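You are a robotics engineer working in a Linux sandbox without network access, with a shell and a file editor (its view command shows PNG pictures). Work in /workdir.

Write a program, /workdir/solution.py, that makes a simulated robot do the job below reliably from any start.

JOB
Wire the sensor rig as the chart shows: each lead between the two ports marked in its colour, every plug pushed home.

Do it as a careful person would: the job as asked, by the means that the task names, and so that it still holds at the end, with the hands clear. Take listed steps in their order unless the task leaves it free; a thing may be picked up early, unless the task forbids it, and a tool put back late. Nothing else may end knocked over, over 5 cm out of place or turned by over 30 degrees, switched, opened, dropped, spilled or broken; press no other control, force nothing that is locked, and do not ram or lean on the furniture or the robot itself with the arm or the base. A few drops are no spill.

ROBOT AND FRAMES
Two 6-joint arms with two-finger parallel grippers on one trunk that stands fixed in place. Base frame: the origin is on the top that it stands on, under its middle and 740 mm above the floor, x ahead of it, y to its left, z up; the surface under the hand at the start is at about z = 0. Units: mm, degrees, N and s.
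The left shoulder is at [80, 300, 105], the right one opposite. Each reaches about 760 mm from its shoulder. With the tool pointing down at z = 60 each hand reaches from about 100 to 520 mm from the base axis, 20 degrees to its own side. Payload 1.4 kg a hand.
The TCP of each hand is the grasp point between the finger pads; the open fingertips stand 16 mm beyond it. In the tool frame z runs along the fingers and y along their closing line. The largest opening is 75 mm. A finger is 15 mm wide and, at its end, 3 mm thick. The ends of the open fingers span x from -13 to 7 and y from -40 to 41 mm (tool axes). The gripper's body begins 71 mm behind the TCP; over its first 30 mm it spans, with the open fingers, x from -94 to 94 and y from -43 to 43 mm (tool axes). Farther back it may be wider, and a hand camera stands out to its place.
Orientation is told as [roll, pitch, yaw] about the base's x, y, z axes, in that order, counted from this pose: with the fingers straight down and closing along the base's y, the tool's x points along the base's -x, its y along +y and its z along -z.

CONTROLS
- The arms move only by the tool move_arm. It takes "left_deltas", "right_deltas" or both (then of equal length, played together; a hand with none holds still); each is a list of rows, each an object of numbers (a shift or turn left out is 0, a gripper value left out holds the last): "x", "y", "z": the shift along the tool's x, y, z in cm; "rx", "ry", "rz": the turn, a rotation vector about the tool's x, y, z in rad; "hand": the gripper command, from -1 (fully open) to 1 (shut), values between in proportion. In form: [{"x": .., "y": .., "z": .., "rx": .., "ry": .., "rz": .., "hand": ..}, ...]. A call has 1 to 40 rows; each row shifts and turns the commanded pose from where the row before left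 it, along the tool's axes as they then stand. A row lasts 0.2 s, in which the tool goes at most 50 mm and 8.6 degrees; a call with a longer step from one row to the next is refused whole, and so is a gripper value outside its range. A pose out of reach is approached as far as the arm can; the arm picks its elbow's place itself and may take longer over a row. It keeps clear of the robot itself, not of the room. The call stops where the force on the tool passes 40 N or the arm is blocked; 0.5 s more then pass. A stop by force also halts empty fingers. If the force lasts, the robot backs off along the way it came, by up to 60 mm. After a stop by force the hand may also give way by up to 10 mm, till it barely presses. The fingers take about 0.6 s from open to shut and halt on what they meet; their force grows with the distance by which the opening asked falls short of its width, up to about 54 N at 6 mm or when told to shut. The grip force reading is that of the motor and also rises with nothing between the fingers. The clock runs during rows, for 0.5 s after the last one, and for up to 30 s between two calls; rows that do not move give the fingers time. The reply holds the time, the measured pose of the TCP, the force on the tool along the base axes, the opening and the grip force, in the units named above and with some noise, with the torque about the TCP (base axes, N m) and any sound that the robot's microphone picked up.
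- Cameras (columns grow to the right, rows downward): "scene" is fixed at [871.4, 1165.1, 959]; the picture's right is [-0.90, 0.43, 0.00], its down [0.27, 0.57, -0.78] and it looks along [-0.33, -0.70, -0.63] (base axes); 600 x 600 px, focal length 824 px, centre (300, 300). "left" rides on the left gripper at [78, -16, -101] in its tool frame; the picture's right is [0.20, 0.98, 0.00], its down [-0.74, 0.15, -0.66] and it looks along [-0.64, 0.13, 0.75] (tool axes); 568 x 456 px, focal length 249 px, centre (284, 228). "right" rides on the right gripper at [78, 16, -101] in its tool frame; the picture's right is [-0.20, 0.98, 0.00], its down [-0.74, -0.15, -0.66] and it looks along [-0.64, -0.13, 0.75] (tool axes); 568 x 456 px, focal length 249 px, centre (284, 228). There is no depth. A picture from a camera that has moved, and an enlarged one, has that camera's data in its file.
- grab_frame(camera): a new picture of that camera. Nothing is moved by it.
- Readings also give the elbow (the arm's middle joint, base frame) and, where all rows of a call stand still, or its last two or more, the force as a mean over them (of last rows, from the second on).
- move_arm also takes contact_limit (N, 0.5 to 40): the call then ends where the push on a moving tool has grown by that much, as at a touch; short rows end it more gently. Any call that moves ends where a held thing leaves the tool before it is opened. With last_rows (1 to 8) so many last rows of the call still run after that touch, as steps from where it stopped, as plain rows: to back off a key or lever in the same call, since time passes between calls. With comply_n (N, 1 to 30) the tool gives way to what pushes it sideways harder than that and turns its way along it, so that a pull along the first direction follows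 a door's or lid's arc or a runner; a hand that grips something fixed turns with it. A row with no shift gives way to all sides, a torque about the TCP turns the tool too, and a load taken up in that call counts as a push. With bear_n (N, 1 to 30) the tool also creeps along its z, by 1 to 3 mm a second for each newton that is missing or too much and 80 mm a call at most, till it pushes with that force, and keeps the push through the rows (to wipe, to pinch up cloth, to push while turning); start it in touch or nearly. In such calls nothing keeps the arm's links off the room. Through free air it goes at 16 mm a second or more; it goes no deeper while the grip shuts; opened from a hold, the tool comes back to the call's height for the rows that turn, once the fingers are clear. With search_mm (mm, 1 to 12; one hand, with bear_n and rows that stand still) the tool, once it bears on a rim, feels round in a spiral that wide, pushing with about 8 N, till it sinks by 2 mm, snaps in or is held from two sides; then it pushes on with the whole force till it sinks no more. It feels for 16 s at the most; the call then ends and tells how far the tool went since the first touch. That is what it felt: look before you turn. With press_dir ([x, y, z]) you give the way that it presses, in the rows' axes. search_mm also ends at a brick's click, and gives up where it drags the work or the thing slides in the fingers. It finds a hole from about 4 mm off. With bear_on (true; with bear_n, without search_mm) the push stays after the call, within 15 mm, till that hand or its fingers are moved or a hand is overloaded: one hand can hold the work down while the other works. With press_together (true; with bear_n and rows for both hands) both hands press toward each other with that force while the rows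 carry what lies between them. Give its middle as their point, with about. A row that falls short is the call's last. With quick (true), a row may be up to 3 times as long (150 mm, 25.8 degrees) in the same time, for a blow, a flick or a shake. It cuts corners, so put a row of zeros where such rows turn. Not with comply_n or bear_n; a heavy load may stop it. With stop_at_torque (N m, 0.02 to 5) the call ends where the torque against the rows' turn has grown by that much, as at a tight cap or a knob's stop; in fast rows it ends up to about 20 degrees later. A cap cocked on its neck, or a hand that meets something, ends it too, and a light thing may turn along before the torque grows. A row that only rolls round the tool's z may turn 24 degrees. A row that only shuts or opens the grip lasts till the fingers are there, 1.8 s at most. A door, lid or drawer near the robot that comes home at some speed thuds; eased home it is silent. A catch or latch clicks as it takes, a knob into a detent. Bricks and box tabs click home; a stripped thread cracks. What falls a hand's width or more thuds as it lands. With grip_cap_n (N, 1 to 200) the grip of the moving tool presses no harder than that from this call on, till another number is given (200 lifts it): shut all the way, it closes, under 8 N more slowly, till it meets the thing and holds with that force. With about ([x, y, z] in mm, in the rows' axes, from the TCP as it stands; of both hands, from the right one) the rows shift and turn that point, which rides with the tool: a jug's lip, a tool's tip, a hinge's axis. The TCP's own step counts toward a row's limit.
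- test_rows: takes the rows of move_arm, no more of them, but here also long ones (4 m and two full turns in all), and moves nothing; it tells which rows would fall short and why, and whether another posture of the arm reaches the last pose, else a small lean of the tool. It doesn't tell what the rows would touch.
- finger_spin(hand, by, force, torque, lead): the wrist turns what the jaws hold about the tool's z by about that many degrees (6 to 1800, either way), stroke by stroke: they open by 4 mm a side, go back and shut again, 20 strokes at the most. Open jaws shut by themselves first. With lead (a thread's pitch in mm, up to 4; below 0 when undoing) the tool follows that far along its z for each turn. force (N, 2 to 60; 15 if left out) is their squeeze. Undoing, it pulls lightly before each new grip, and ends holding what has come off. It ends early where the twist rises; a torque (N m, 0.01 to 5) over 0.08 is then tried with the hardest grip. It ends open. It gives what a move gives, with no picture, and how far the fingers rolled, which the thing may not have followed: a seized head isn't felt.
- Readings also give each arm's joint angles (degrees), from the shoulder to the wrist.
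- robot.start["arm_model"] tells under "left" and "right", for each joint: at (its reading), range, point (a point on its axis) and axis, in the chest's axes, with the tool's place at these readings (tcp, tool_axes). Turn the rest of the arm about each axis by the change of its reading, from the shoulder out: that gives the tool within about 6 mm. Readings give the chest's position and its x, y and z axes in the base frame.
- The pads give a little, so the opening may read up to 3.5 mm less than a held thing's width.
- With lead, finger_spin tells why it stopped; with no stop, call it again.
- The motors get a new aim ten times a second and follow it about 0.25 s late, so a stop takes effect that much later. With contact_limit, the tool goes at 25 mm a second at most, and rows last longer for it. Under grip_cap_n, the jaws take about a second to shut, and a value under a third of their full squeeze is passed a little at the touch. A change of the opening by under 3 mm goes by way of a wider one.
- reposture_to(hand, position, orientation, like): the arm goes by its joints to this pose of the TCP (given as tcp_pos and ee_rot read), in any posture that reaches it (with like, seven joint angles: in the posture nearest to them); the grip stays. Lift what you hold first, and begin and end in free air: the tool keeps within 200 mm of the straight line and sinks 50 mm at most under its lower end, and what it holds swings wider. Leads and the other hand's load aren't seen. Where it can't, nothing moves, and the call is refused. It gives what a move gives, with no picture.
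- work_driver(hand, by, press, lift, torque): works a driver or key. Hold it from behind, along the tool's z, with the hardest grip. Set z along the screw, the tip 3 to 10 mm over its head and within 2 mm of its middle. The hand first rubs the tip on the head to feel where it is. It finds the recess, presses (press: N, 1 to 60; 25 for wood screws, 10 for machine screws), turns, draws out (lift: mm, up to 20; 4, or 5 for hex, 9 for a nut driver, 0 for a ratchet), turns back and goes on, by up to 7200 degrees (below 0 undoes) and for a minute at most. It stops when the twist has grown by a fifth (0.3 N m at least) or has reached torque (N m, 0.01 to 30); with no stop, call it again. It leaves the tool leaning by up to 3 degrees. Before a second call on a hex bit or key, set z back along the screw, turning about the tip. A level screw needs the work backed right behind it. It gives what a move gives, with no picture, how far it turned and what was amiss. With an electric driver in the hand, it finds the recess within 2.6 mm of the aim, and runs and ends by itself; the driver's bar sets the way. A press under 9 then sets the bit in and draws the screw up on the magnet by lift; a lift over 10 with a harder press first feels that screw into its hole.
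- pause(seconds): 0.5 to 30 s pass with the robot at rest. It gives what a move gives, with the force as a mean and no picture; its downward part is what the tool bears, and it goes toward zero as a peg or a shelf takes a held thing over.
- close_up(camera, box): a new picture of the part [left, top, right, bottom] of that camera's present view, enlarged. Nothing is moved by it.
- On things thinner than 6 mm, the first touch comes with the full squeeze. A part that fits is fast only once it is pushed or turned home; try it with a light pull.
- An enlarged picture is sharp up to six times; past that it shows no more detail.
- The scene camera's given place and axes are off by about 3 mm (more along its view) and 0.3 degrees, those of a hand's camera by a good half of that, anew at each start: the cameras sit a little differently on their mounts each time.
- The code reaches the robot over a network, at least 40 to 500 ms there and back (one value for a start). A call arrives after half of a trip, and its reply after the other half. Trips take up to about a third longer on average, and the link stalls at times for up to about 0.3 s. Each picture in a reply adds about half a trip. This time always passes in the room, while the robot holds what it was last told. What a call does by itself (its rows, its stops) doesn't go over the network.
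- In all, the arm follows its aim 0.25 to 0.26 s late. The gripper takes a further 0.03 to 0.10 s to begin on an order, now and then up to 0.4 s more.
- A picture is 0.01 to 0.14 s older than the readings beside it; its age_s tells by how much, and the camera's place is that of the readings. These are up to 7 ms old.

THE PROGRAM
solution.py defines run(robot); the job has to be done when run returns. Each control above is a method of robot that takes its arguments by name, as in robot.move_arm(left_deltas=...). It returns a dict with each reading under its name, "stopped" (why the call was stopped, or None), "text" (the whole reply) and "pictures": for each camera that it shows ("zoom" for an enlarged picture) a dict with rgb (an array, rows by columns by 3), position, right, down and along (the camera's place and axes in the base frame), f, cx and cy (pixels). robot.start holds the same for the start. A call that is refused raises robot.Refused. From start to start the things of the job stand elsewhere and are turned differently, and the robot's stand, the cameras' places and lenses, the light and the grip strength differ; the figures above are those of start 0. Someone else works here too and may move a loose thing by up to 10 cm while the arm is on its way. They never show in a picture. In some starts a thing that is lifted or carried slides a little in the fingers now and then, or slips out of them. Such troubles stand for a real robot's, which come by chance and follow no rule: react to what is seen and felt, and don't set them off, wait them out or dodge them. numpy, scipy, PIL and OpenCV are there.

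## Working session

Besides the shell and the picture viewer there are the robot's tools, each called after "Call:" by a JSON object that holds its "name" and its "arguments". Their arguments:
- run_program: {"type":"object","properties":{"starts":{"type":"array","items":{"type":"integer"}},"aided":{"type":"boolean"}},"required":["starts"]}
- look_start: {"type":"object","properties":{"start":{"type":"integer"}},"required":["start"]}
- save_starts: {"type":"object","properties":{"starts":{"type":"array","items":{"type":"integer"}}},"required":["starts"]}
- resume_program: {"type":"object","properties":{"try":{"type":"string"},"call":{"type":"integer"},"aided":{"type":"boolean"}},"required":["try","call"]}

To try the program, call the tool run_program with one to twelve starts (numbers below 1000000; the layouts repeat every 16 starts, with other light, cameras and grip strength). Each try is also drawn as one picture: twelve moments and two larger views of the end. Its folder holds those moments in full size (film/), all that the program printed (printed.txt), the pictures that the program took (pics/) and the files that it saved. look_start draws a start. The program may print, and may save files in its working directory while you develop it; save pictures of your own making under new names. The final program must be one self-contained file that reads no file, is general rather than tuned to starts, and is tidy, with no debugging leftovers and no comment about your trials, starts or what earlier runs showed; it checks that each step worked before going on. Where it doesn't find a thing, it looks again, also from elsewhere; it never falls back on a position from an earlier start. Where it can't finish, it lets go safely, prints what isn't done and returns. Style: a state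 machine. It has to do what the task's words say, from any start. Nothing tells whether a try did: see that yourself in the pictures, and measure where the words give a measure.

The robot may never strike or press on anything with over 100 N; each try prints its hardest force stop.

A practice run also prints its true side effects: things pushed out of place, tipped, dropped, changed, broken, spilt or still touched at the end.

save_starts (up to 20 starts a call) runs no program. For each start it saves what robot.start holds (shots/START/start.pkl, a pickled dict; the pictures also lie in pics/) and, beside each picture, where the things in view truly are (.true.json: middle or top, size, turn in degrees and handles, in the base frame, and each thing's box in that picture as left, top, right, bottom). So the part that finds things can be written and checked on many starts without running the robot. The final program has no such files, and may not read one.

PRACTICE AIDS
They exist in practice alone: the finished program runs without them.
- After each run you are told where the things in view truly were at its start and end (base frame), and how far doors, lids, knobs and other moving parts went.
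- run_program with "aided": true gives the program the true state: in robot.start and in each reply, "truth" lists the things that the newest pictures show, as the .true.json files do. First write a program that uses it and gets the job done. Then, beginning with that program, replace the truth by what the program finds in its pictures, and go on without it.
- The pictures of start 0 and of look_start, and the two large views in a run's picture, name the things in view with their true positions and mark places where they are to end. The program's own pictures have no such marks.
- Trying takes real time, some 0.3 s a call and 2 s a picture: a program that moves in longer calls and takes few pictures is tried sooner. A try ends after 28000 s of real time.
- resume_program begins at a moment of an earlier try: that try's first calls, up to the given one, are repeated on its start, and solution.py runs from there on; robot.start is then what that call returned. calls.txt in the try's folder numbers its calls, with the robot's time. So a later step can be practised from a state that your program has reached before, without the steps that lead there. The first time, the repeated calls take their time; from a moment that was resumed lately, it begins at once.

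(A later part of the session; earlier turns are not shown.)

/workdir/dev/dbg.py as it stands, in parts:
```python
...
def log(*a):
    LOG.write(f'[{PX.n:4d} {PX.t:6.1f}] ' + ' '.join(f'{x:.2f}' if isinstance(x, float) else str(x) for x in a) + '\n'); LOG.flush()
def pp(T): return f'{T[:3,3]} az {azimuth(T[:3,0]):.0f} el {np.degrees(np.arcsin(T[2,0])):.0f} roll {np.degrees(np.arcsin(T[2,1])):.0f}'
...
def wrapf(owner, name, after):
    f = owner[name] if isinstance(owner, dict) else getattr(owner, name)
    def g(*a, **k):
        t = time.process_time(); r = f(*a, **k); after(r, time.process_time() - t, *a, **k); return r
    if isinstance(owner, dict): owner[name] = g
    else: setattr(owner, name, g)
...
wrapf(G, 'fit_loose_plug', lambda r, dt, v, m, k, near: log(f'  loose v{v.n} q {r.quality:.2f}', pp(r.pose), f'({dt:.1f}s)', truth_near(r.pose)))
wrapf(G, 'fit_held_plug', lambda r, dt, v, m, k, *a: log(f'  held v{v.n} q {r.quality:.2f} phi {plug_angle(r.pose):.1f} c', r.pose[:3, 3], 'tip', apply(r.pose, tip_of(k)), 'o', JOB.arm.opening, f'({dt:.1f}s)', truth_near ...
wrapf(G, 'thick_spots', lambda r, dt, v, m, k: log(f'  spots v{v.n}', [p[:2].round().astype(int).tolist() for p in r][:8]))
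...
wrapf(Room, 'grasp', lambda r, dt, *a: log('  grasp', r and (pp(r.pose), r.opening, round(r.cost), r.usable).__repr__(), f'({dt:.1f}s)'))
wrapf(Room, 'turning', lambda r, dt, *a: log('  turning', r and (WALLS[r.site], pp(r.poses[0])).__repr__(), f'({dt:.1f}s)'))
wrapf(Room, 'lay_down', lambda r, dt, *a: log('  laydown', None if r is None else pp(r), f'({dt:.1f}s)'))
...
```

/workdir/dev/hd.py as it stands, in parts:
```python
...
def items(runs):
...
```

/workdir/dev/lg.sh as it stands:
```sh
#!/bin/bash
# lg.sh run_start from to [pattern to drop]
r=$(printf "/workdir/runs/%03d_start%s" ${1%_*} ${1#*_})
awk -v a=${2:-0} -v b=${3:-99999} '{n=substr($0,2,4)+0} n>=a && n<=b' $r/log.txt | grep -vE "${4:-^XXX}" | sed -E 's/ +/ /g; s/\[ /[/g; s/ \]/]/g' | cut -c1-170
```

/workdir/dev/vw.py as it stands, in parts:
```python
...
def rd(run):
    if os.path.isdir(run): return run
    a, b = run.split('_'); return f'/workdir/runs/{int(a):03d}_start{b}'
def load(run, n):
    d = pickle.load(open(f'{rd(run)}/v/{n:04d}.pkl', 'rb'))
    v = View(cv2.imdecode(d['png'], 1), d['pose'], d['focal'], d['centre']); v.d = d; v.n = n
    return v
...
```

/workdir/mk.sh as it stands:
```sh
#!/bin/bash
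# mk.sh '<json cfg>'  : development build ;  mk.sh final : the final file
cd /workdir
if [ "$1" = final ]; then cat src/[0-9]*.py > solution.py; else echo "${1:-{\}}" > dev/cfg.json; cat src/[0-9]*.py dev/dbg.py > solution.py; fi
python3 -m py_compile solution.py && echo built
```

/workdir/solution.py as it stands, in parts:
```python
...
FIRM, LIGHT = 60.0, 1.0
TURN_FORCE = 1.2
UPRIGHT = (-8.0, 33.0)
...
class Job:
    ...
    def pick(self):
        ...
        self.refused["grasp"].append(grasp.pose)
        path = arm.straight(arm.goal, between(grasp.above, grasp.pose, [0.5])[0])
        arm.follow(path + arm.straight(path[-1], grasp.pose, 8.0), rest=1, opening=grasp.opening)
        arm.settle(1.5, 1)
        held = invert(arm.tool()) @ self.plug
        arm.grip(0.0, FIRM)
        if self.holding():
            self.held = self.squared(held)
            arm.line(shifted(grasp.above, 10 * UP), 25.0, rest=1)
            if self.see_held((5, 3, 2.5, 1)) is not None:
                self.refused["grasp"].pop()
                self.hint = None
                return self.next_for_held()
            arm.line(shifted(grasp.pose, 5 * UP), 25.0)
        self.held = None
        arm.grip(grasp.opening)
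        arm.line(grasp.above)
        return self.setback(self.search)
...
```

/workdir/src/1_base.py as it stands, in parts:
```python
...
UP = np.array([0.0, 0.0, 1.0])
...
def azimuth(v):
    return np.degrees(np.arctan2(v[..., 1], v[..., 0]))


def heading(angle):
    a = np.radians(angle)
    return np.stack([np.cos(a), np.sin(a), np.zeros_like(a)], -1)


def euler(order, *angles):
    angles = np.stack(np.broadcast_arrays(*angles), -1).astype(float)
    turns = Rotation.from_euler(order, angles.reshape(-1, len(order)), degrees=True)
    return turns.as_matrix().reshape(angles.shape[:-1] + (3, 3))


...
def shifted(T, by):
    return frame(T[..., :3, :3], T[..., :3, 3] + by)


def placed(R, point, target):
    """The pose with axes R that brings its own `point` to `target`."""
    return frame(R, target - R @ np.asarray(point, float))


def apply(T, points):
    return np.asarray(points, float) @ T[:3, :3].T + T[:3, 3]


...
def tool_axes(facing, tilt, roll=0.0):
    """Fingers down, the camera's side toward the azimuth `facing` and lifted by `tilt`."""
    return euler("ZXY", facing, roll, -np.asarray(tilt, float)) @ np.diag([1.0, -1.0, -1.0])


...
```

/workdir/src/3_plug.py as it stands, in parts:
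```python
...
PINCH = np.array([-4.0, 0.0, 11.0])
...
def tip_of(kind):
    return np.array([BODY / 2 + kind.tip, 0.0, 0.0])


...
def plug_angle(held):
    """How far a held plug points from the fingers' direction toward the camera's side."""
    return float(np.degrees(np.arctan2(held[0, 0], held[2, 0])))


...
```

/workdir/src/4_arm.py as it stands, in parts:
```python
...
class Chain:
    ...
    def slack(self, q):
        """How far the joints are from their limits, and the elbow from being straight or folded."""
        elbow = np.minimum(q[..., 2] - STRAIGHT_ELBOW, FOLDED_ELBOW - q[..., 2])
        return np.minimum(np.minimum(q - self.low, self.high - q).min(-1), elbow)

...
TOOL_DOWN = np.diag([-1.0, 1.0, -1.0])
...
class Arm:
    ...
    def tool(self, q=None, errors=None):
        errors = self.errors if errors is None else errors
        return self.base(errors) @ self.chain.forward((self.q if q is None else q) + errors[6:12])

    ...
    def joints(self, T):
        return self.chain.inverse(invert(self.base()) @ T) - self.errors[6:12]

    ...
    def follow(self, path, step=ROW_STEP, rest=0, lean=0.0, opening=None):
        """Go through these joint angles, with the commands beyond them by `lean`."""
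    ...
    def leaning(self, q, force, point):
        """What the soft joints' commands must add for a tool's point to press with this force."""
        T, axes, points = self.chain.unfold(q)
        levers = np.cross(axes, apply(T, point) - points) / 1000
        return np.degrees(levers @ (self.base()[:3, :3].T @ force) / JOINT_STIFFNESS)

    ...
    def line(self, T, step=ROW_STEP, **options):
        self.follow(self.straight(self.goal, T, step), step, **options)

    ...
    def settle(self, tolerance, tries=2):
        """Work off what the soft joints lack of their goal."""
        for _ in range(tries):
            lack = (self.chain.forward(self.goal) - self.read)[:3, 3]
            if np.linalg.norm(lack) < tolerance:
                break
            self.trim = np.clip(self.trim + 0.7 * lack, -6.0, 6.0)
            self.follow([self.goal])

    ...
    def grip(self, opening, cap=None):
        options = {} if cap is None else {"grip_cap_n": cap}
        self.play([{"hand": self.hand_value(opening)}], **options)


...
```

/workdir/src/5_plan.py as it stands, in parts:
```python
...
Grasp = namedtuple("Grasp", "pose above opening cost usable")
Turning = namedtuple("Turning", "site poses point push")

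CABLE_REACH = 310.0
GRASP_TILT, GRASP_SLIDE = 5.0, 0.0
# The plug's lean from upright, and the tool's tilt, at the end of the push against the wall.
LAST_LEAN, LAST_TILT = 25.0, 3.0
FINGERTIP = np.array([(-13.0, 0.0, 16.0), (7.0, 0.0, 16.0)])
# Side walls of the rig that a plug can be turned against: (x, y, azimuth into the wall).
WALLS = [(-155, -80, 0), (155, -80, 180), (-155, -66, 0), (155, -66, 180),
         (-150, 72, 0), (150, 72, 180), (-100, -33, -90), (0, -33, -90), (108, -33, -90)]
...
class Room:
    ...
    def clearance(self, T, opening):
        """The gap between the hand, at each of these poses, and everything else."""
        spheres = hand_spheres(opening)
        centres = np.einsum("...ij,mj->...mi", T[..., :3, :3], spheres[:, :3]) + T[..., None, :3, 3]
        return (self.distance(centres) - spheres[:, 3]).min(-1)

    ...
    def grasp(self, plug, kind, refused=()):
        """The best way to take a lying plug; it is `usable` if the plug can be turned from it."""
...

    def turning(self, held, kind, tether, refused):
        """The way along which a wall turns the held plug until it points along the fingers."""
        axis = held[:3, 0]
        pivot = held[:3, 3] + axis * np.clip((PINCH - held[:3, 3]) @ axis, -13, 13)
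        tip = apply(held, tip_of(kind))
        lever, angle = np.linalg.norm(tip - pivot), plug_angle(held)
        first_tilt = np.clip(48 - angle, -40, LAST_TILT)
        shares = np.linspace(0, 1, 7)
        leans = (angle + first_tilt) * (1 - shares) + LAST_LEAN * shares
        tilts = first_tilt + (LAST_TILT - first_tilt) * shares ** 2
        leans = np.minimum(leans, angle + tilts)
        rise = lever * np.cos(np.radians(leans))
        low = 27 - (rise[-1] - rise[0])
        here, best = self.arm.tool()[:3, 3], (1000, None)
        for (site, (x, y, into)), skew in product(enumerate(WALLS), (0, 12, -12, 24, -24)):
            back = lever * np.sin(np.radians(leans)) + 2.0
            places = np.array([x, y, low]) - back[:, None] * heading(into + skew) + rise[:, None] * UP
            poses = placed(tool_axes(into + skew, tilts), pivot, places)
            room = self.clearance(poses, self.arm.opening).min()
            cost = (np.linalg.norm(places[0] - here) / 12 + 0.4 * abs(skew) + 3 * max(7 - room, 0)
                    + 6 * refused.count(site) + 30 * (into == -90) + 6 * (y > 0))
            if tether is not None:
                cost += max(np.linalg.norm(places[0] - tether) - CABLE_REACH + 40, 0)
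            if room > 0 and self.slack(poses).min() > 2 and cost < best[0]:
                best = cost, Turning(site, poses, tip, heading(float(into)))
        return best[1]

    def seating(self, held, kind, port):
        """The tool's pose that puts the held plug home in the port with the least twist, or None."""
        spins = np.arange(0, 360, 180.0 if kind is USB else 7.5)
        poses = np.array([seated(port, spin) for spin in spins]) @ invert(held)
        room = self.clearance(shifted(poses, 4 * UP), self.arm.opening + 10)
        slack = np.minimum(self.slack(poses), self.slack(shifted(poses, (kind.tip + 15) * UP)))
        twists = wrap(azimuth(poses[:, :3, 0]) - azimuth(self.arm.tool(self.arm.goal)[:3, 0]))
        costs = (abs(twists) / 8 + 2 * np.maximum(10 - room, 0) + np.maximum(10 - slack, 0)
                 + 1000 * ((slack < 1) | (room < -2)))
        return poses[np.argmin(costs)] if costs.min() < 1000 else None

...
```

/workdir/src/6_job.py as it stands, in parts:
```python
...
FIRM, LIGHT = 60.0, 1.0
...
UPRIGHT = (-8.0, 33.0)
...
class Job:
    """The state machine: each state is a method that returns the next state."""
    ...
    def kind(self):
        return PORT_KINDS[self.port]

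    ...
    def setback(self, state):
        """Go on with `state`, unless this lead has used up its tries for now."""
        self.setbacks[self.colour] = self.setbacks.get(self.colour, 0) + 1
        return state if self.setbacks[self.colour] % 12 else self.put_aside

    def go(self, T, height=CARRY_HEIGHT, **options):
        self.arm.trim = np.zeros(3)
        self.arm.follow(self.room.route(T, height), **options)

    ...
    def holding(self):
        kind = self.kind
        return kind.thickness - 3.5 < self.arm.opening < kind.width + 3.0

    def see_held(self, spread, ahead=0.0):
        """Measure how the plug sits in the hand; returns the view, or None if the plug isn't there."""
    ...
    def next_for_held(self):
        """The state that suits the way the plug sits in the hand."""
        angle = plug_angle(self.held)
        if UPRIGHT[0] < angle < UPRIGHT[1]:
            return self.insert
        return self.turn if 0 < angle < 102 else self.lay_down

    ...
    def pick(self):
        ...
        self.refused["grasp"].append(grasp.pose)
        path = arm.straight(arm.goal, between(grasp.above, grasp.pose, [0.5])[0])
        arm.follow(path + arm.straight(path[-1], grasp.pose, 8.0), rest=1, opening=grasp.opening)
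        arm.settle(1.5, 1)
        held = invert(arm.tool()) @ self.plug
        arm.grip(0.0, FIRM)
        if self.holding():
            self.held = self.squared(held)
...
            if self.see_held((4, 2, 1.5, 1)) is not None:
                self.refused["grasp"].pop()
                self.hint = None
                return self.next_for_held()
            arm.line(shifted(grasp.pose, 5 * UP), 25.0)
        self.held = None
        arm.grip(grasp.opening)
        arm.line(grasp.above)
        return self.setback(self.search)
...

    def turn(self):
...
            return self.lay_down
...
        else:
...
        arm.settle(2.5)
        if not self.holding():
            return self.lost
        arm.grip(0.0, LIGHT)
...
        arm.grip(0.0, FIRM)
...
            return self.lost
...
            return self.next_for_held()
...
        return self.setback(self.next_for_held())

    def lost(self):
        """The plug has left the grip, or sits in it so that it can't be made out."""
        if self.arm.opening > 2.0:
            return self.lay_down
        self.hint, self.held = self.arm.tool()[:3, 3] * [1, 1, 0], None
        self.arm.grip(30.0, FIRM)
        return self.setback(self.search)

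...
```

```bash
cd /workdir; python3 - <<'EOF'
import re
p='src/5_plan.py'; s=open(p).read()
a=s.index('    def turning('); b=s.index('    def seating(')
s=s[:a]+'''    def stroke(self, held, kind, tether, refused):
        """A push against a wall that swings the held plug toward the fingers' direction."""
        axis, angle = held[:3, 0], plug_angle(held)
        pivot = held[:3, 3] + axis * np.clip((PINCH - held[:3, 3]) @ axis, -13, 13)
        tip = apply(held, tip_of(kind))
        lever = np.linalg.norm(tip - pivot)
        sites, skews, first_leans, heights = np.array(list(product(
            range(len(WALLS)), (0, 12, -12, 24, -24), (FIRST_LEAN, FIRST_LEAN - 8, FIRST_LEAN + 6), (15, 19, 23)))).T
        xs, ys, intos = np.array(WALLS, float)[sites].T
        tilts = np.clip(first_leans - angle, -44, LAST_TILT)
        leans = np.radians(np.linspace(angle + tilts, LAST_LEAN, 5))[..., None]
        contacts = np.stack([xs, ys, heights], -1) - heading(intos) * (kind.rim[0] / 2 - 1)
        places = contacts + lever * (np.cos(leans) * UP - np.sin(leans) * heading(intos + skews))
        poses = placed(tool_axes(intos + skews, tilts), pivot, places)
        start = shifted(poses[0], -RUN_UP * heading(intos))
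        room = self.clearance(np.array([start, poses[0], poses[2]]), self.arm.opening).min(0)
        costs = (np.linalg.norm(places[0] - self.arm.tool()[:3, 3], axis=-1) / 12 + 0.4 * abs(skews)
                 + 0.8 * abs(first_leans - FIRST_LEAN) + heights + 3 * np.maximum(7 - room, 0)
                 + 6 * np.bincount(refused, minlength=len(WALLS))[sites] + 30 * (intos == -90) + 6 * (ys > 0)
                 + 1000 * ((room < 0) | (np.minimum(self.slack(poses).min(0), self.slack(start)) < 2)))
        if tether is not None:
            costs += np.maximum(np.linalg.norm(places[0] - tether, axis=-1) - CABLE_REACH + 40, 0)
        i = np.argmin(costs)
        return Stroke(sites[i], poses[:, i], pivot, tip, contacts[i], heading(intos[i])) if costs[i] < 1000 else None

'''+s[b:]
s=s.replace('Turning = namedtuple("Turning", "site poses point push")','Stroke = namedtuple("Stroke", "site poses pivot tip contact push")')
s=s.replace('''# The plug's lean from upright, and the tool's tilt, at the end of the push against the wall.
LAST_LEAN, LAST_TILT = 25.0, 3.0
''','''# The plug's lean from upright before and after a push against a wall, and the tool's highest tilt.
FIRST_LEAN, LAST_LEAN, LAST_TILT = 50.0, 17.0, 0.0
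RUN_UP = 10.0
''')
open(p,'w').write(s)

p='src/6_job.py'; s=open(p).read()
a=s.index('    def turn('); b=s.index('    def lost(')
s=s[:a]+'''    def turn(self):
        """Push the plug's tip against a wall in a light grip, so that it swings toward upright."""
        arm, angle = self.arm, plug_angle(self.held)
        stroke = self.room.stroke(self.held, self.kind, self.tether, self.refused["wall"])
        if stroke is None:
            return self.lay_down
        start = shifted(stroke.poses[0], -RUN_UP * stroke.push)
        way = (start - arm.tool())[:3, 3]
        if np.linalg.norm(way) < 45:
            arm.line(start, 20.0)
        else:
            self.go(start, start[2, 3] + 25 if way @ stroke.push > -5 else 120.0)
        arm.settle(2.5)
        if not self.holding():
            return self.lost
        arm.grip(0.0, LIGHT)
        lever, path = np.linalg.norm(stroke.tip - stroke.pivot), list(arm.joints(stroke.poses))
        leans = [arm.leaning(q, TURN_TORQUE / lever * stroke.push, stroke.tip) for q in path]
        arm.follow([path[0]] + path, 6.0, rest=1, lean=np.array([0 * leans[0]] + leans))
        arm.grip(0.0, FIRM)
        gap = (stroke.contact - apply(arm.tool(), stroke.pivot)) @ stroke.push
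        turned = np.degrees(np.arcsin(np.clip(gap / lever, 0.2, 1)) - np.arcsin(arm.tool()[2, 0]))
        self.held = placed(euler("Y", min(turned - angle, 0)), stroke.pivot, stroke.pivot) @ self.held
        arm.line(shifted(stroke.poses[-1], 5 * UP + (stroke.poses[0] - stroke.poses[-1])[:3, 3] * [1, 1, 0]), 20.0, rest=1)
        if self.see_held((14, 4, 4, 1)) is None:
            return self.lost
        if plug_angle(self.held) < angle - 12:
            return self.next_for_held()
        self.refused["wall"].append(stroke.site)
        return self.setback(self.next_for_held())

'''+s[b:]
s=s.replace("TURN_FORCE = 1.2","TURN_TORQUE = 45.0")
s=s.replace("arm.line(shifted(grasp.above, 10 * UP), 25.0, rest=1)","arm.line(grasp.above, 25.0, rest=1)")
s=s.replace("self.see_held((5, 3, 2.5, 1))","self.see_held((4, 2, 1.5, 1))")
open(p,'w').write(s)

p='src/4_arm.py'; s=open(p).read()
s=s.replace('''            self.trim = np.clip(self.trim + 0.7 * lack, -6.0, 6.0)
''','''            if np.linalg.norm(lack) < 8.0:
                self.trim = np.clip(self.trim + 0.7 * lack, -6.0, 6.0)
''')
open(p,'w').write(s)

p='dev/dbg.py'; s=open(p).read()
s=s.replace("wrapf(Room, 'turning', lambda r, dt, *a: log('  turning', r and (WALLS[r.site], pp(r.poses[0])).__repr__(), f'({dt:.1f}s)'))",
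"wrapf(Room, 'stroke', lambda r, dt, *a: log('  stroke', r and (WALLS[r.site], r.contact[2], round(np.linalg.norm(r.tip - r.pivot)), pp(r.poses[0])).__repr__(), f'({dt:.1f}s)'))")
s=s.replace("log(f'  held v{v.n} q {r.quality:.2f} phi {plug_angle(r.pose):.1f} c'","log(f'  held v{v.n} q {r.quality:.2f} phi {plug_angle(a[1]):.0f}>{plug_angle(r.pose):.1f} c'")
open(p,'w').write(s)
EOF
cat dev/hd.py | head -12; ./mk.sh '{"time":300}'
```

```text
"""labelled held views"""
from vw import *
import re
def things(v):
    t=v.d.get('truth'); return (t['things'] if isinstance(t,dict) else t) or []
def items(runs):
    out=[]
    for r in sorted(sum((glob.glob(f'/workdir/runs/{a:03d}_start*') for a in runs),[])):
        state=None
        for l in open(r+'/log.txt'):
            m=re.search(r'STATE (\w+)',l)
            if m: state=m.group(1)
built
```

Call:
{"name": "run_program", "arguments": {"starts": [0,1,2,5], "aided": true}}

```text
start 0: the program ran to its end; ended at 56 s after 27 calls; force stops 0; side effects: blue lead b is still touched; picture: runs/025_start0/film.png
truly, at the start (base frame, mm): blue lead middle [433.0, 585.0, 3.0]; blue plug middle [380.0, 481.0, 5.0], turned -18.0 degrees; blue plug middle [418.0, 469.0, 5.0], turned -18.0 degrees; yellow lead middle [617.0, 454.0, 3.0]; yellow plug middle [531.0, 371.0, 6.0], turned -37.0 degrees; yellow plug middle [563.0, 347.0, 6.0], turned -37.0 degrees; red lead middle [678.0, 392.0, 3.0]; red plug middle [584.0, 321.0, 6.0], turned -43.0 degrees; red plug middle [613.0, 294.0, 6.0], turned -43.0 degrees; green lead middle [10.0, 70.0, 3.0]; green plug middle [90.0, 171.0, 7.0], turned -47.0 degrees; green plug middle [117.0, 141.0, 7.0], turned -47.0 degrees; purple lead middle [98.0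, -18.0, 3.0]; purple plug middle [206.0, 29.0, 5.0], turned -76.0 degrees; purple plug middle [215.0, -10.0, 5.0], turned -76.0 degrees; orange lead middle [145.0, -150.0, 3.0]
truly, at the end (base frame, mm): blue lead middle [432.0, 584.0, 11.0]; blue plug middle [380.0, 481.0, 5.0], turned -18.0 degrees; blue plug middle [416.0, 469.0, 36.0], turned -17.0 degrees; yellow lead middle [617.0, 454.0, 3.0]; yellow plug middle [531.0, 371.0, 6.0], turned -37.0 degrees; yellow plug middle [563.0, 347.0, 6.0], turned -37.0 degrees; red lead middle [678.0, 392.0, 3.0]; red plug middle [584.0, 321.0, 6.0], turned -43.0 degrees; red plug middle [613.0, 294.0, 6.0], turned -43.0 degrees; purple lead middle [98.0, -18.0, 3.0]; purple plug middle [206.0, 29.0, 5.0], turned -76.0 degrees; purple plug middle [215.0, -10.0, 5.0], turned -76.0 degrees; orange lead middle [145.0, -150.0, 3.0]; orange plug middle [233.0, -70.0, 6.0], turned -57.0 degrees; orange plug middle [255.0, -103.0, 6.0], turned -57.0 degrees; marker ball middle [813.0, 559.0, 13.0], turned -135.0 degrees
Traceback (most recent call last):
  File "solution.py", line 1635, in run
    state = job.step(state)
  File "solution.py", line 1149, in step
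    return state()
  File "solution.py", line 1404, in turn
    stroke = self.room.stroke(self.held, self.kind, self.tether, self.refused["wall"])
  File "solution.py", line 1583, in g
    t = time.process_time(); r = f(*a, **k); after(r, time.process_time() - t, *a, **k); return r
                                 ~^^^^^^^^^
  File "solution.py", line 1056, in stroke
    xs, ys, intos = np.array(WALLS, float)[sites].T
                    ~~~~~~~~~~~~~~~~~~~~~~^^^^^^^
IndexError: arrays used as indices must be of integer (or boolean) type

plugs 0 setbacks {} sim 56s real 72s cpu 9s

start 1: the program ran to its end; ended at 61 s after 33 calls; force stops 0; side effects: blue lead b is still touched; picture: runs/025_start1/film.png
truly, at the start (base frame, mm): blue lead middle [522.0, 567.0, 3.0]; blue plug middle [433.0, 490.0, 5.0], turned -39.0 degrees; blue plug middle [464.0, 465.0, 5.0], turned -39.0 degrees; yellow lead middle [633.0, 482.0, 3.0]; yellow plug middle [554.0, 392.0, 6.0], turned -32.0 degrees; yellow plug middle [588.0, 371.0, 6.0], turned -32.0 degrees; red lead middle [680.0, 386.0, 3.0]; red plug middle [590.0, 310.0, 6.0], turned -40.0 degrees; red plug middle [620.0, 284.0, 6.0], turned -40.0 degrees; green lead middle [9.0, -6.0, 3.0]; green plug middle [93.0, 91.0, 7.0], turned -50.0 degrees; green plug middle [119.0, 60.0, 7.0], turned -50.0 degrees; purple lead middle [89.0, -43.0, 3.0]; purple plug middle [186.0, 32.0, 5.0], turned -57.0 degrees; purple plug middle [195.0, -8.0, 5.0], turned -55.0 degrees; orange lead middle [145.0, -126.0, 3.0]
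truly, at the end (base frame, mm): blue lead middle [521.0, 565.0, 10.0]; blue plug middle [433.0, 490.0, 5.0], turned -39.0 degrees; blue plug middle [462.0, 463.0, 35.0], turned -39.0 degrees; yellow lead middle [633.0, 482.0, 3.0]; yellow plug middle [554.0, 392.0, 6.0], turned -32.0 degrees; yellow plug middle [588.0, 371.0, 6.0], turned -32.0 degrees; red lead middle [680.0, 386.0, 3.0]; red plug middle [590.0, 310.0, 6.0], turned -40.0 degrees; red plug middle [620.0, 284.0, 6.0], turned -40.0 degrees; green lead middle [9.0, -6.0, 3.0]; green plug middle [93.0, 91.0, 7.0], turned -50.0 degrees; green plug middle [119.0, 60.0, 7.0], turned -50.0 degrees; purple lead middle [89.0, -43.0, 3.0]; purple plug middle [186.0, 32.0, 5.0], turned -57.0 degrees; purple plug middle [195.0, -8.0, 5.0], turned -55.0 degrees; orange lead middle [145.0, -126.0, 3.0]
Traceback (most recent call last):
  File "solution.py", line 1635, in run
    state = job.step(state)
  File "solution.py", line 1149, in step
    return state()
  File "solution.py", line 1404, in turn
    stroke = self.room.stroke(self.held, self.kind, self.tether, self.refused["wall"])
  File "solution.py", line 1583, in g
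    t = time.process_time(); r = f(*a, **k); after(r, time.process_time() - t, *a, **k); return r
                                 ~^^^^^^^^^
  File "solution.py", line 1056, in stroke
    xs, ys, intos = np.array(WALLS, float)[sites].T
                    ~~~~~~~~~~~~~~~~~~~~~~^^^^^^^
IndexError: arrays used as indices must be of integer (or boolean) type

plugs 0 setbacks {} sim 61s real 83s cpu 11s

start 2: the program ran to its end; ended at 56 s after 27 calls; force stops 0; side effects: blue lead b is still touched; picture: runs/025_start2/film.png
truly, at the start (base frame, mm): blue lead middle [447.0, 497.0, 3.0]; blue plug middle [351.0, 429.0, 5.0], turned -45.0 degrees; blue plug middle [379.0, 401.0, 5.0], turned -45.0 degrees; yellow lead middle [610.0, 438.0, 3.0]; yellow plug middle [525.0, 354.0, 6.0], turned -36.0 degrees; yellow plug middle [557.0, 330.0, 6.0], turned -36.0 degrees; red lead middle [684.0, 408.0, 3.0]; red plug middle [610.0, 316.0, 6.0], turned -29.0 degrees; red plug middle [644.0, 296.0, 6.0], turned -29.0 degrees; green lead middle [11.0, 127.0, 3.0]; green plug middle [119.0, 195.0, 7.0], turned -67.0 degrees; green plug middle [135.0, 158.0, 7.0], turned -67.0 degrees; purple lead middle [111.0, -49.0, 3.0]; purple plug middle [197.0, 32.0, 5.0], turned -56.0 degrees; purple plug middle [219.0, -1.0, 5.0], turned -56.0 degrees; orange lead middle [190.0, -115.0, 3.0]
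truly, at the end (base frame, mm): blue lead middle [445.0, 496.0, 10.0]; blue plug middle [351.0, 429.0, 5.0], turned -45.0 degrees; blue plug middle [377.0, 401.0, 35.0], turned -45.0 degrees; yellow lead middle [610.0, 438.0, 3.0]; yellow plug middle [525.0, 354.0, 6.0], turned -36.0 degrees; yellow plug middle [557.0, 330.0, 6.0], turned -36.0 degrees; red lead middle [684.0, 408.0, 3.0]; red plug middle [610.0, 316.0, 6.0], turned -29.0 degrees; red plug middle [644.0, 296.0, 6.0], turned -29.0 degrees; green lead middle [11.0, 127.0, 3.0]; green plug middle [119.0, 195.0, 7.0], turned -67.0 degrees; green plug middle [135.0, 158.0, 7.0], turned -67.0 degrees; purple lead middle [111.0, -49.0, 3.0]; purple plug middle [197.0, 32.0, 5.0], turned -56.0 degrees; purple plug middle [219.0, -1.0, 5.0], turned -56.0 degrees; orange lead middle [190.0, -115.0, 3.0]
Traceback (most recent call last):
  File "solution.py", line 1635, in run
    state = job.step(state)
  File "solution.py", line 1149, in step
    return state()
  File "solution.py", line 1404, in turn
    stroke = self.room.stroke(self.held, self.kind, self.tether, self.refused["wall"])
  File "solution.py", line 1583, in g
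    t = time.process_time(); r = f(*a, **k); after(r, time.process_time() - t, *a, **k); return r
                                 ~^^^^^^^^^
  File "solution.py", line 1056, in stroke
    xs, ys, intos = np.array(WALLS, float)[sites].T
                    ~~~~~~~~~~~~~~~~~~~~~~^^^^^^^
IndexError: arrays used as indices must be of integer (or boolean) type

plugs 0 setbacks {} sim 56s real 74s cpu 8s

start 5: the program ran to its end; ended at 52 s after 27 calls; force stops 0; side effects: blue lead b is still touched; picture: runs/025_start5/film.png
truly, at the start (base frame, mm): blue lead middle [518.0, 460.0, 3.0]; blue plug middle [416.0, 402.0, 5.0], turned -51.0 degrees; blue plug middle [442.0, 371.0, 5.0], turned -51.0 degrees; yellow lead middle [579.0, 368.0, 3.0]; yellow plug middle [473.0, 312.0, 6.0], turned -53.0 degrees; yellow plug middle [497.0, 280.0, 6.0], turned -53.0 degrees; red lead middle [634.0, 315.0, 3.0]; red plug middle [531.0, 257.0, 6.0], turned -51.0 degrees; green lead middle [-22.0, -8.0, 3.0]; green plug middle [33.0, 108.0, 7.0], turned -34.0 degrees; green plug middle [66.0, 85.0, 7.0], turned -34.0 degrees; purple lead middle [85.0, -138.0, 3.0]; purple plug middle [181.0, -70.0, 5.0], turned -64.0 degrees; purple plug middle [198.0, -106.0, 5.0], turned -64.0 degrees; orange lead middle [165.0, -280.0, 3.0]; orange plug middle [220.0, -173.0, 6.0], turned -37.0 degrees
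truly, at the end (base frame, mm): blue lead middle [517.0, 459.0, 10.0]; blue plug middle [416.0, 402.0, 5.0], turned -51.0 degrees; blue plug middle [438.0, 372.0, 35.0], turned -52.0 degrees; yellow lead middle [579.0, 368.0, 3.0]; yellow plug middle [473.0, 312.0, 6.0], turned -53.0 degrees; yellow plug middle [497.0, 280.0, 6.0], turned -53.0 degrees; red lead middle [634.0, 315.0, 3.0]; red plug middle [531.0, 257.0, 6.0], turned -51.0 degrees; red plug middle [556.0, 226.0, 6.0], turned -51.0 degrees; green lead middle [-22.0, -8.0, 3.0]; green plug middle [33.0, 108.0, 7.0], turned -34.0 degrees; green plug middle [66.0, 85.0, 7.0], turned -34.0 degrees; purple lead middle [85.0, -138.0, 3.0]; purple plug middle [181.0, -70.0, 5.0], turned -64.0 degrees; purple plug middle [198.0, -106.0, 5.0], turned -64.0 degrees; orange lead middle [165.0, -280.0, 3.0]
Traceback (most recent call last):
  File "solution.py", line 1635, in run
    state = job.step(state)
  File "solution.py", line 1149, in step
    return state()
  File "solution.py", line 1404, in turn
    stroke = self.room.stroke(self.held, self.kind, self.tether, self.refused["wall"])
  File "solution.py", line 1583, in g
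    t = time.process_time(); r = f(*a, **k); after(r, time.process_time() - t, *a, **k); return r
                                 ~^^^^^^^^^
  File "solution.py", line 1056, in stroke
    xs, ys, intos = np.array(WALLS, float)[sites].T
                    ~~~~~~~~~~~~~~~~~~~~~~^^^^^^^
IndexError: arrays used as indices must be of integer (or boolean) type

plugs 0 setbacks {} sim 52s real 68s cpu 9s
```

```bash
cd /workdir; python3 - <<'EOF'
p='src/5_plan.py'; s=open(p).read()
s=s.replace("xs, ys, intos = np.array(WALLS, float)[sites].T","sites = sites.astype(int)\n        xs, ys, intos = np.array(WALLS, float)[sites].T")
s=s.replace("6 * np.bincount(refused, minlength=len(WALLS))[sites]","6 * np.sum(sites[:, None] == refused, -1)")
open(p,'w').write(s)
EOF
cat > dev/snap.py <<'EOF'
"""load a snapshot into a Job on a kinematic stand-in for the robot"""
from vw import *
import time
class Fake:
    class Refused(Exception): pass
    def __init__(s,start): s.start=start; s.job=None; s.n=0
    def move_arm(s,left_deltas=None,**k):
        A=s.job.arm; s.n+=1
        for r in left_deltas:
            assert np.linalg.norm([r.get(a,0) for a in 'xyz'])<=5 and np.linalg.norm([r.get(a,0) for a in ('rx','ry','rz')])<=0.1501
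        T=A.aim
        return dict(stopped=None,left_tcp_pos=T[:3,3],left_ee_rot=Rotation.from_matrix(T[:3,:3]@TOOL_DOWN).as_euler('xyz',degrees=True),left_opening=A.opening,left_contact_force=[0,0,0],text='')
def pp(T): return f'{T[:3,3].round()} az {azimuth(T[:3,0]):.0f} el {np.degrees(np.arcsin(T[2,0])):.0f} roll {np.degrees(np.arcsin(T[2,1])):.0f}'
def snaps(run): return sorted(int(os.path.basename(f)[:4]) for f in glob.glob(rd(run)+'/st/*.pkl'))
def job_at(run,n=None):
    n=snaps(run)[-1] if n is None else n
    F=Fake(pickle.load(open(rd(run)+'/start.pkl','rb'))); job=F.job=Job(F)
    S=pickle.load(open(f'{rd(run)}/st/{n:04d}.pkl','rb'))
    for k,o in dict(job=job,arm=job.arm,eyes=job.eyes,room=job.room).items(): o.__dict__.update(S[k])
    job.name=S['state']; return job
EOF
cd dev; cat > t_a.py <<'EOF'
from snap import *
for run in ('25_0','25_5'):
    j=job_at(run); j.see_held=lambda *a:True
    for k in range(3):
        t=time.time(); s=j.room.stroke(j.held,j.kind,j.tether,[]); print(run,WALLS[s.site],s.contact,pp(s.poses[0]),pp(s.poses[-1]),round(time.time()-t,2))
        n=j.turn(); print(n.__name__,plug_angle(j.held))
        if n.__name__!='turn': break
EOF
python3 t_a.py; cd ..; dev/lg.sh 25_0 0 99 'learn|ports'
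```

```text
25_0 (-155, -80, 0) [-157.25  -80.     23.  ] [-162.  -80.   45.] az 0 el -43 roll 0 [-152.  -80.   52.] az 0 el -43 roll 0 0.12
turn 51.675830378289966
25_0 (-155, -80, 0) [-157.25  -80.     15.  ] [-170.  -80.   43.] az 0 el -2 roll 0 [-159.  -80.   50.] az 0 el -2 roll 0 0.12
insert 10.170757988819881
25_5 (-155, -80, 0) [-157.25  -80.     23.  ] [-161.  -79.   46.] az 0 el -41 roll 0 [-151.  -79.   52.] az 0 el -41 roll 0 0.14
turn 49.92676194046715
25_5 (-155, -80, 0) [-157.25  -80.     23.  ] [-170.  -79.   52.] az 0 el 0 roll 0 [-158.  -79.   59.] az 0 el 0 roll 0 0.12
insert 8.747561927923718
[0 0.0] /workdir/runs/025_start0
[0 0.0] STATE prepare None None
[1 8.8] move [158.4 -254. 818.7] az 25 el -17 roll 0 err [-92.9 -50.3 -440.1] 166.0deg o 75.40 
[1 8.8] STATE find_rig None None
[2 11.3] move [240.2 174. 180.] az 145 el -10 roll 0 err [1.4 -0.6 0.4] 0.3deg o 75.00 
[3 11.3] STATE calibrate None None
[4 16.1] move [66.8 -17.6 131.3] az -137 el -25 roll -0 err [0.4 -0.4 0.1] 0.1deg o 75.00 
[6 20.0] move [98.3 14.3 134.6] az -95 el 0 roll -0 err [-0.2 -0.8 0.4] 0.2deg o 75.00 
[8 24.9] move [62.4 -3.7 135.6] az -13 el -10 roll 0 err [-0.2 0.2 0.3] 0.5deg o 75.00 
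[10 28.6] move [-42. 7.5 131.3] az 21 el -25 roll 0 err [1.7 -0.5 0.9] 0.4deg o 75.00 
[12 32.5] move [-109. -4.4 135.6] az -34 el -10 roll 0 err [1.5 -1.2 1.] 0.3deg o 75.00 
[14 36.6] move [-63.6 -2.7 135.6] az -100 el -10 roll -0 err [-1.5 -1.6 -1.2] 0.4deg o 75.00 
[15 36.6] STATE study_chart None None
[16 41.6] move [-238.5 -243.7 134.9] az -8 el -10 roll 0 err [0.2 0.4 1.3] 0.5deg o 75.00 
[18 41.6] chart {'purple': [0, 10], 'yellow': [1, 7], 'red': [2, 8], 'blue': [3, 6], 'green': [4, 9], 'orange': [5, 11]} [-114.1 269.7 130.9] az -18 el 0 roll 61
[18 41.6] STATE choose None None
[18 41.6] STATE search blue 3
[19 41.6] spots v19 [[-229, -164], [-208, -198]]
[20 41.6] loose v20 q 0.74 [-230.4 -163.9 5.] az 27 el -1 roll -0 (0.9s) T dz -0.0 dxy [-5. -3.] tilt 89.3/90
[20 41.6] grasp ('[-227.6 -162.5 16.5] az 27 el 4 roll 0', 33.0, 0, True) (0.1s)
[20 41.6] STATE pick blue 6
[20 41.6] grasp ('[-227.6 -162.5 16.5] az 27 el 4 roll 0', 33.0, 0, True) (0.1s)
[21 49.0] move [-227.6 -162.5 51.5] az 27 el 4 roll 0 err [-0.7 1. 1.8] 0.2deg o 32.50 
[22 49.0] loose v22 q 0.85 [-223.2 -161.3 4.5] az 27 el -1 roll -5 (0.2s) T dz -0.4 dxy [3. -0.] tilt 88.9/90
[22 49.0] grasp ('[-220.3 -159.8 16.1] az 27 el 4 roll 0', 33.0, 4, True) (0.1s)
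[23 52.0] move [-220.3 -159.9 16.1] az 27 el 4 roll 0 err [-1.7 -1.2 2.3] 0.2deg o 32.50 
[24 53.0] move [-220.3 -159.9 16.1] az 27 el 4 roll 0 err [-0.7 -0. 0.2] 0.1deg o 32.50 
[25 54.2] grip 0.00 60.00 -> 15.90
[26 55.7] move [-220.3 -159.9 51.1] az 27 el 4 roll 0 err [1.2 0.3 -4.] 0.5deg o 15.90 tip [-200. -149.8 35.1]
[27 55.7] held v27 q 1.00 phi 85>92.5 c [-5.4 0.4 13.5] tip [18.5 0.4 12.5] o 15.90 (0.6s) T dz -3.1 dxy [1. -0.] tilt 96.9/90
[27 55.7] STATE turn blue 6
[27 55.7] Traceback (most recent call last):
 File "solution.py", line 1635, in run
 state = job.step(state)
 File "solution.py", line 1149, in step
 return state()
 File "solution.py", line 1404, in turn
 stroke = self.room.stroke(self.held, self.kind, self.tether, self.refused["wall"])
 File "solution.py", line 1583, in g
 t = time.process_time(); r = f(*a, **k); after(r, time.process_time() - t, *a, **k); return r
 ~^^^^^^^^^
 File "solution.py", line 1056, in stroke
 xs, ys, intos = np.array(WALLS, float)[sites].T
 ~~~~~~~~~~~~~~~~~~~~~~^^^^^^^
IndexError: arrays used as indices must be of integer (or boolean) type
```

```bash
cd /workdir; sed -i 's/self.see_held((4, 2, 1.5, 1))/self.see_held((1.5, 2, 1, 1))/' src/6_job.py; ./mk.sh '{"time":300,"by":{"1":{"set":{"GRASP_SLIDE":-5}},"5":{"set":{"GRASP_SLIDE":-5}}}}'
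```

```text
built
```

Call:
{"name": "run_program", "arguments": {"starts": [0,1,2,5], "aided": true}}

```text
start 0: the program ran to its end; ended at 313 s after 170 calls; force stops 0; side effects: yellow lead a is still touched; yellow lead is still touched; picture: runs/026_start0/film.png
truly, at the start (base frame, mm): blue lead middle [433.0, 585.0, 3.0]; blue plug middle [380.0, 481.0, 5.0], turned -18.0 degrees; blue plug middle [418.0, 469.0, 5.0], turned -18.0 degrees; yellow lead middle [617.0, 454.0, 3.0]; yellow plug middle [531.0, 371.0, 6.0], turned -37.0 degrees; yellow plug middle [563.0, 347.0, 6.0], turned -37.0 degrees; red lead middle [678.0, 392.0, 3.0]; red plug middle [584.0, 321.0, 6.0], turned -43.0 degrees; red plug middle [613.0, 294.0, 6.0], turned -43.0 degrees; green lead middle [10.0, 70.0, 3.0]; green plug middle [90.0, 171.0, 7.0], turned -47.0 degrees; green plug middle [117.0, 141.0, 7.0], turned -47.0 degrees; purple lead middle [98.0, -18.0, 3.0]; purple plug middle [206.0, 29.0, 5.0], turned -76.0 degrees; purple plug middle [215.0, -10.0, 5.0], turned -76.0 degrees; orange lead middle [145.0, -150.0, 3.0]
truly, at the end (base frame, mm): blue lead middle [295.0, 142.0, 15.0]; blue plug middle [141.0, 146.0, 13.0], turned 155.0 degrees; blue plug middle [430.0, 274.0, 11.0], turned -30.0 degrees; yellow lead middle [232.0, 183.0, 31.0]; yellow plug middle [185.0, 127.0, 48.0], turned 157.0 degrees; yellow plug middle [326.0, 346.0, 6.0], turned 155.0 degrees; red lead middle [678.0, 392.0, 3.0]; red plug middle [584.0, 322.0, 6.0], turned -43.0 degrees; red plug middle [613.0, 294.0, 6.0], turned -43.0 degrees; green lead middle [10.0, 70.0, 3.0]; green plug middle [90.0, 171.0, 7.0], turned -47.0 degrees; green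 plug middle [116.0, 142.0, 7.0], turned -47.0 degrees; purple lead middle [98.0, -18.0, 3.0]; purple plug middle [206.0, 29.0, 5.0], turned -76.0 degrees; purple plug middle [215.0, -10.0, 5.0], turned -76.0 degrees; orange lead middle [145.0, -150.0, 3.0]
plugs 0 setbacks {'blue': 13, 'yellow': 3} sim 312s real 614s cpu 31s

start 1: the program ran to its end; ended at 331 s after 225 calls; force stops 0; side effects: yellow lead a is still touched; yellow lead is still touched; picture: runs/026_start1/film.png
truly, at the start (base frame, mm): blue lead middle [522.0, 567.0, 3.0]; blue plug middle [433.0, 490.0, 5.0], turned -39.0 degrees; blue plug middle [464.0, 465.0, 5.0], turned -39.0 degrees; yellow lead middle [633.0, 482.0, 3.0]; yellow plug middle [554.0, 392.0, 6.0], turned -32.0 degrees; yellow plug middle [588.0, 371.0, 6.0], turned -32.0 degrees; red lead middle [680.0, 386.0, 3.0]; red plug middle [590.0, 310.0, 6.0], turned -40.0 degrees; red plug middle [620.0, 284.0, 6.0], turned -40.0 degrees; green lead middle [9.0, -6.0, 3.0]; green plug middle [93.0, 91.0, 7.0], turned -50.0 degrees; green plug middle [119.0, 60.0, 7.0], turned -50.0 degrees; purple lead middle [89.0, -43.0, 3.0]; purple plug middle [186.0, 32.0, 5.0], turned -57.0 degrees; purple plug middle [195.0, -8.0, 5.0], turned -55.0 degrees; orange lead middle [145.0, -126.0, 3.0]
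truly, at the end (base frame, mm): blue lead middle [392.0, 200.0, 69.0]; blue plug middle [388.0, 145.0, 56.0], turned -44.0 degrees; blue plug middle [430.0, 320.0, 56.0], turned -45.0 degrees; yellow lead middle [450.0, 360.0, 59.0]; yellow plug middle [398.0, 293.0, 84.0], turned -36.0 degrees; yellow plug middle [560.0, 274.0, 6.0], turned 37.0 degrees; red lead middle [680.0, 386.0, 3.0]; red plug middle [593.0, 307.0, 6.0], turned -38.0 degrees; red plug middle [620.0, 284.0, 6.0], turned -40.0 degrees; green lead middle [9.0, -6.0, 3.0]; green plug middle [93.0, 91.0, 7.0], turned -50.0 degrees; green plug middle [119.0, 60.0, 7.0], turned -50.0 degrees; purple lead middle [89.0, -43.0, 3.0]; purple plug middle [186.0, 32.0, 5.0], turned -57.0 degrees; purple plug middle [195.0, -8.0, 5.0], turned -55.0 degrees; orange lead middle [145.0, -126.0, 3.0]
plugs 2 setbacks {'blue': 4, 'yellow': 2} sim 330s real 774s cpu 35s

start 2: the program ran to its end; ended at 314 s after 175 calls; force stops 0; side effects: yellow lead a is still touched; picture: runs/026_start2/film.png
truly, at the start (base frame, mm): blue lead middle [447.0, 497.0, 3.0]; blue plug middle [351.0, 429.0, 5.0], turned -45.0 degrees; blue plug middle [379.0, 401.0, 5.0], turned -45.0 degrees; yellow lead middle [610.0, 438.0, 3.0]; yellow plug middle [525.0, 354.0, 6.0], turned -36.0 degrees; yellow plug middle [557.0, 330.0, 6.0], turned -36.0 degrees; red lead middle [684.0, 408.0, 3.0]; red plug middle [610.0, 316.0, 6.0], turned -29.0 degrees; red plug middle [644.0, 296.0, 6.0], turned -29.0 degrees; green lead middle [11.0, 127.0, 3.0]; green plug middle [119.0, 195.0, 7.0], turned -67.0 degrees; green plug middle [135.0, 158.0, 7.0], turned -67.0 degrees; purple lead middle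 [111.0, -49.0, 3.0]; purple plug middle [197.0, 32.0, 5.0], turned -56.0 degrees; purple plug middle [219.0, -1.0, 5.0], turned -56.0 degrees; orange lead middle [190.0, -115.0, 3.0]
truly, at the end (base frame, mm): blue lead middle [439.0, 452.0, 6.0]; blue plug middle [348.0, 404.0, 5.0], turned -40.0 degrees; blue plug middle [339.0, 380.0, 12.0], turned -65.0 degrees; yellow lead middle [534.0, 446.0, 33.0]; yellow plug middle [456.0, 368.0, 47.0], turned -38.0 degrees; yellow plug middle [562.0, 319.0, 6.0], turned -1.0 degrees; red lead middle [684.0, 408.0, 3.0]; red plug middle [610.0, 316.0, 6.0], turned -29.0 degrees; red plug middle [644.0, 296.0, 6.0], turned -29.0 degrees; green lead middle [11.0, 127.0, 3.0]; green plug middle [119.0, 195.0, 7.0], turned -67.0 degrees; green plug middle [135.0, 158.0, 7.0], turned -67.0 degrees; purple lead middle [111.0, -49.0, 3.0]; purple plug middle [197.0, 32.0, 5.0], turned -56.0 degrees; purple plug middle [219.0, -1.0, 5.0], turned -56.0 degrees; orange lead middle [190.0, -115.0, 3.0]
plugs 0 setbacks {'blue': 13, 'yellow': 8} sim 314s real 577s cpu 31s

start 5: the program ran to its end; ended at 318 s after 203 calls; force stops 0; side effects: blue lead a is still touched; blue lead is still touched; picture: runs/026_start5/film.png
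truly, at the start (base frame, mm): blue lead middle [518.0, 460.0, 3.0]; blue plug middle [416.0, 402.0, 5.0], turned -51.0 degrees; blue plug middle [442.0, 371.0, 5.0], turned -51.0 degrees; yellow lead middle [579.0, 368.0, 3.0]; yellow plug middle [473.0, 312.0, 6.0], turned -53.0 degrees; yellow plug middle [497.0, 280.0, 6.0], turned -53.0 degrees; red lead middle [634.0, 315.0, 3.0]; red plug middle [531.0, 257.0, 6.0], turned -51.0 degrees; green lead middle [-22.0, -8.0, 3.0]; green plug middle [33.0, 108.0, 7.0], turned -34.0 degrees; green plug middle [66.0, 85.0, 7.0], turned -34.0 degrees; purple lead middle [85.0, -138.0, 3.0]; purple plug middle [181.0, -70.0, 5.0], turned -64.0 degrees; purple plug middle [198.0, -106.0, 5.0], turned -64.0 degrees; orange lead middle [165.0, -280.0, 3.0]; orange plug middle [220.0, -173.0, 6.0], turned -37.0 degrees
truly, at the end (base frame, mm): blue lead middle [446.0, 276.0, 95.0]; blue plug middle [378.0, 291.0, 54.0], turned -45.0 degrees; blue plug middle [361.0, 250.0, 56.0], turned -45.0 degrees; yellow lead middle [579.0, 368.0, 3.0]; yellow plug middle [473.0, 312.0, 6.0], turned -52.0 degrees; yellow plug middle [497.0, 281.0, 6.0], turned -53.0 degrees; red lead middle [634.0, 315.0, 3.0]; red plug middle [556.0, 226.0, 6.0], turned -51.0 degrees; green lead middle [-22.0, -8.0, 3.0]; green plug middle [33.0, 108.0, 7.0], turned -34.0 degrees; green plug middle [66.0, 85.0, 7.0], turned -34.0 degrees; purple lead middle [85.0, -138.0, 3.0]; purple plug middle [181.0, -70.0, 5.0], turned -64.0 degrees; purple plug middle [198.0, -106.0, 5.0], turned -64.0 degrees; orange lead middle [165.0, -280.0, 3.0]; orange plug middle [220.0, -173.0, 6.0], turned -37.0 degrees
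plugs 1 setbacks {'blue': 11} sim 318s real 610s cpu 40s
```

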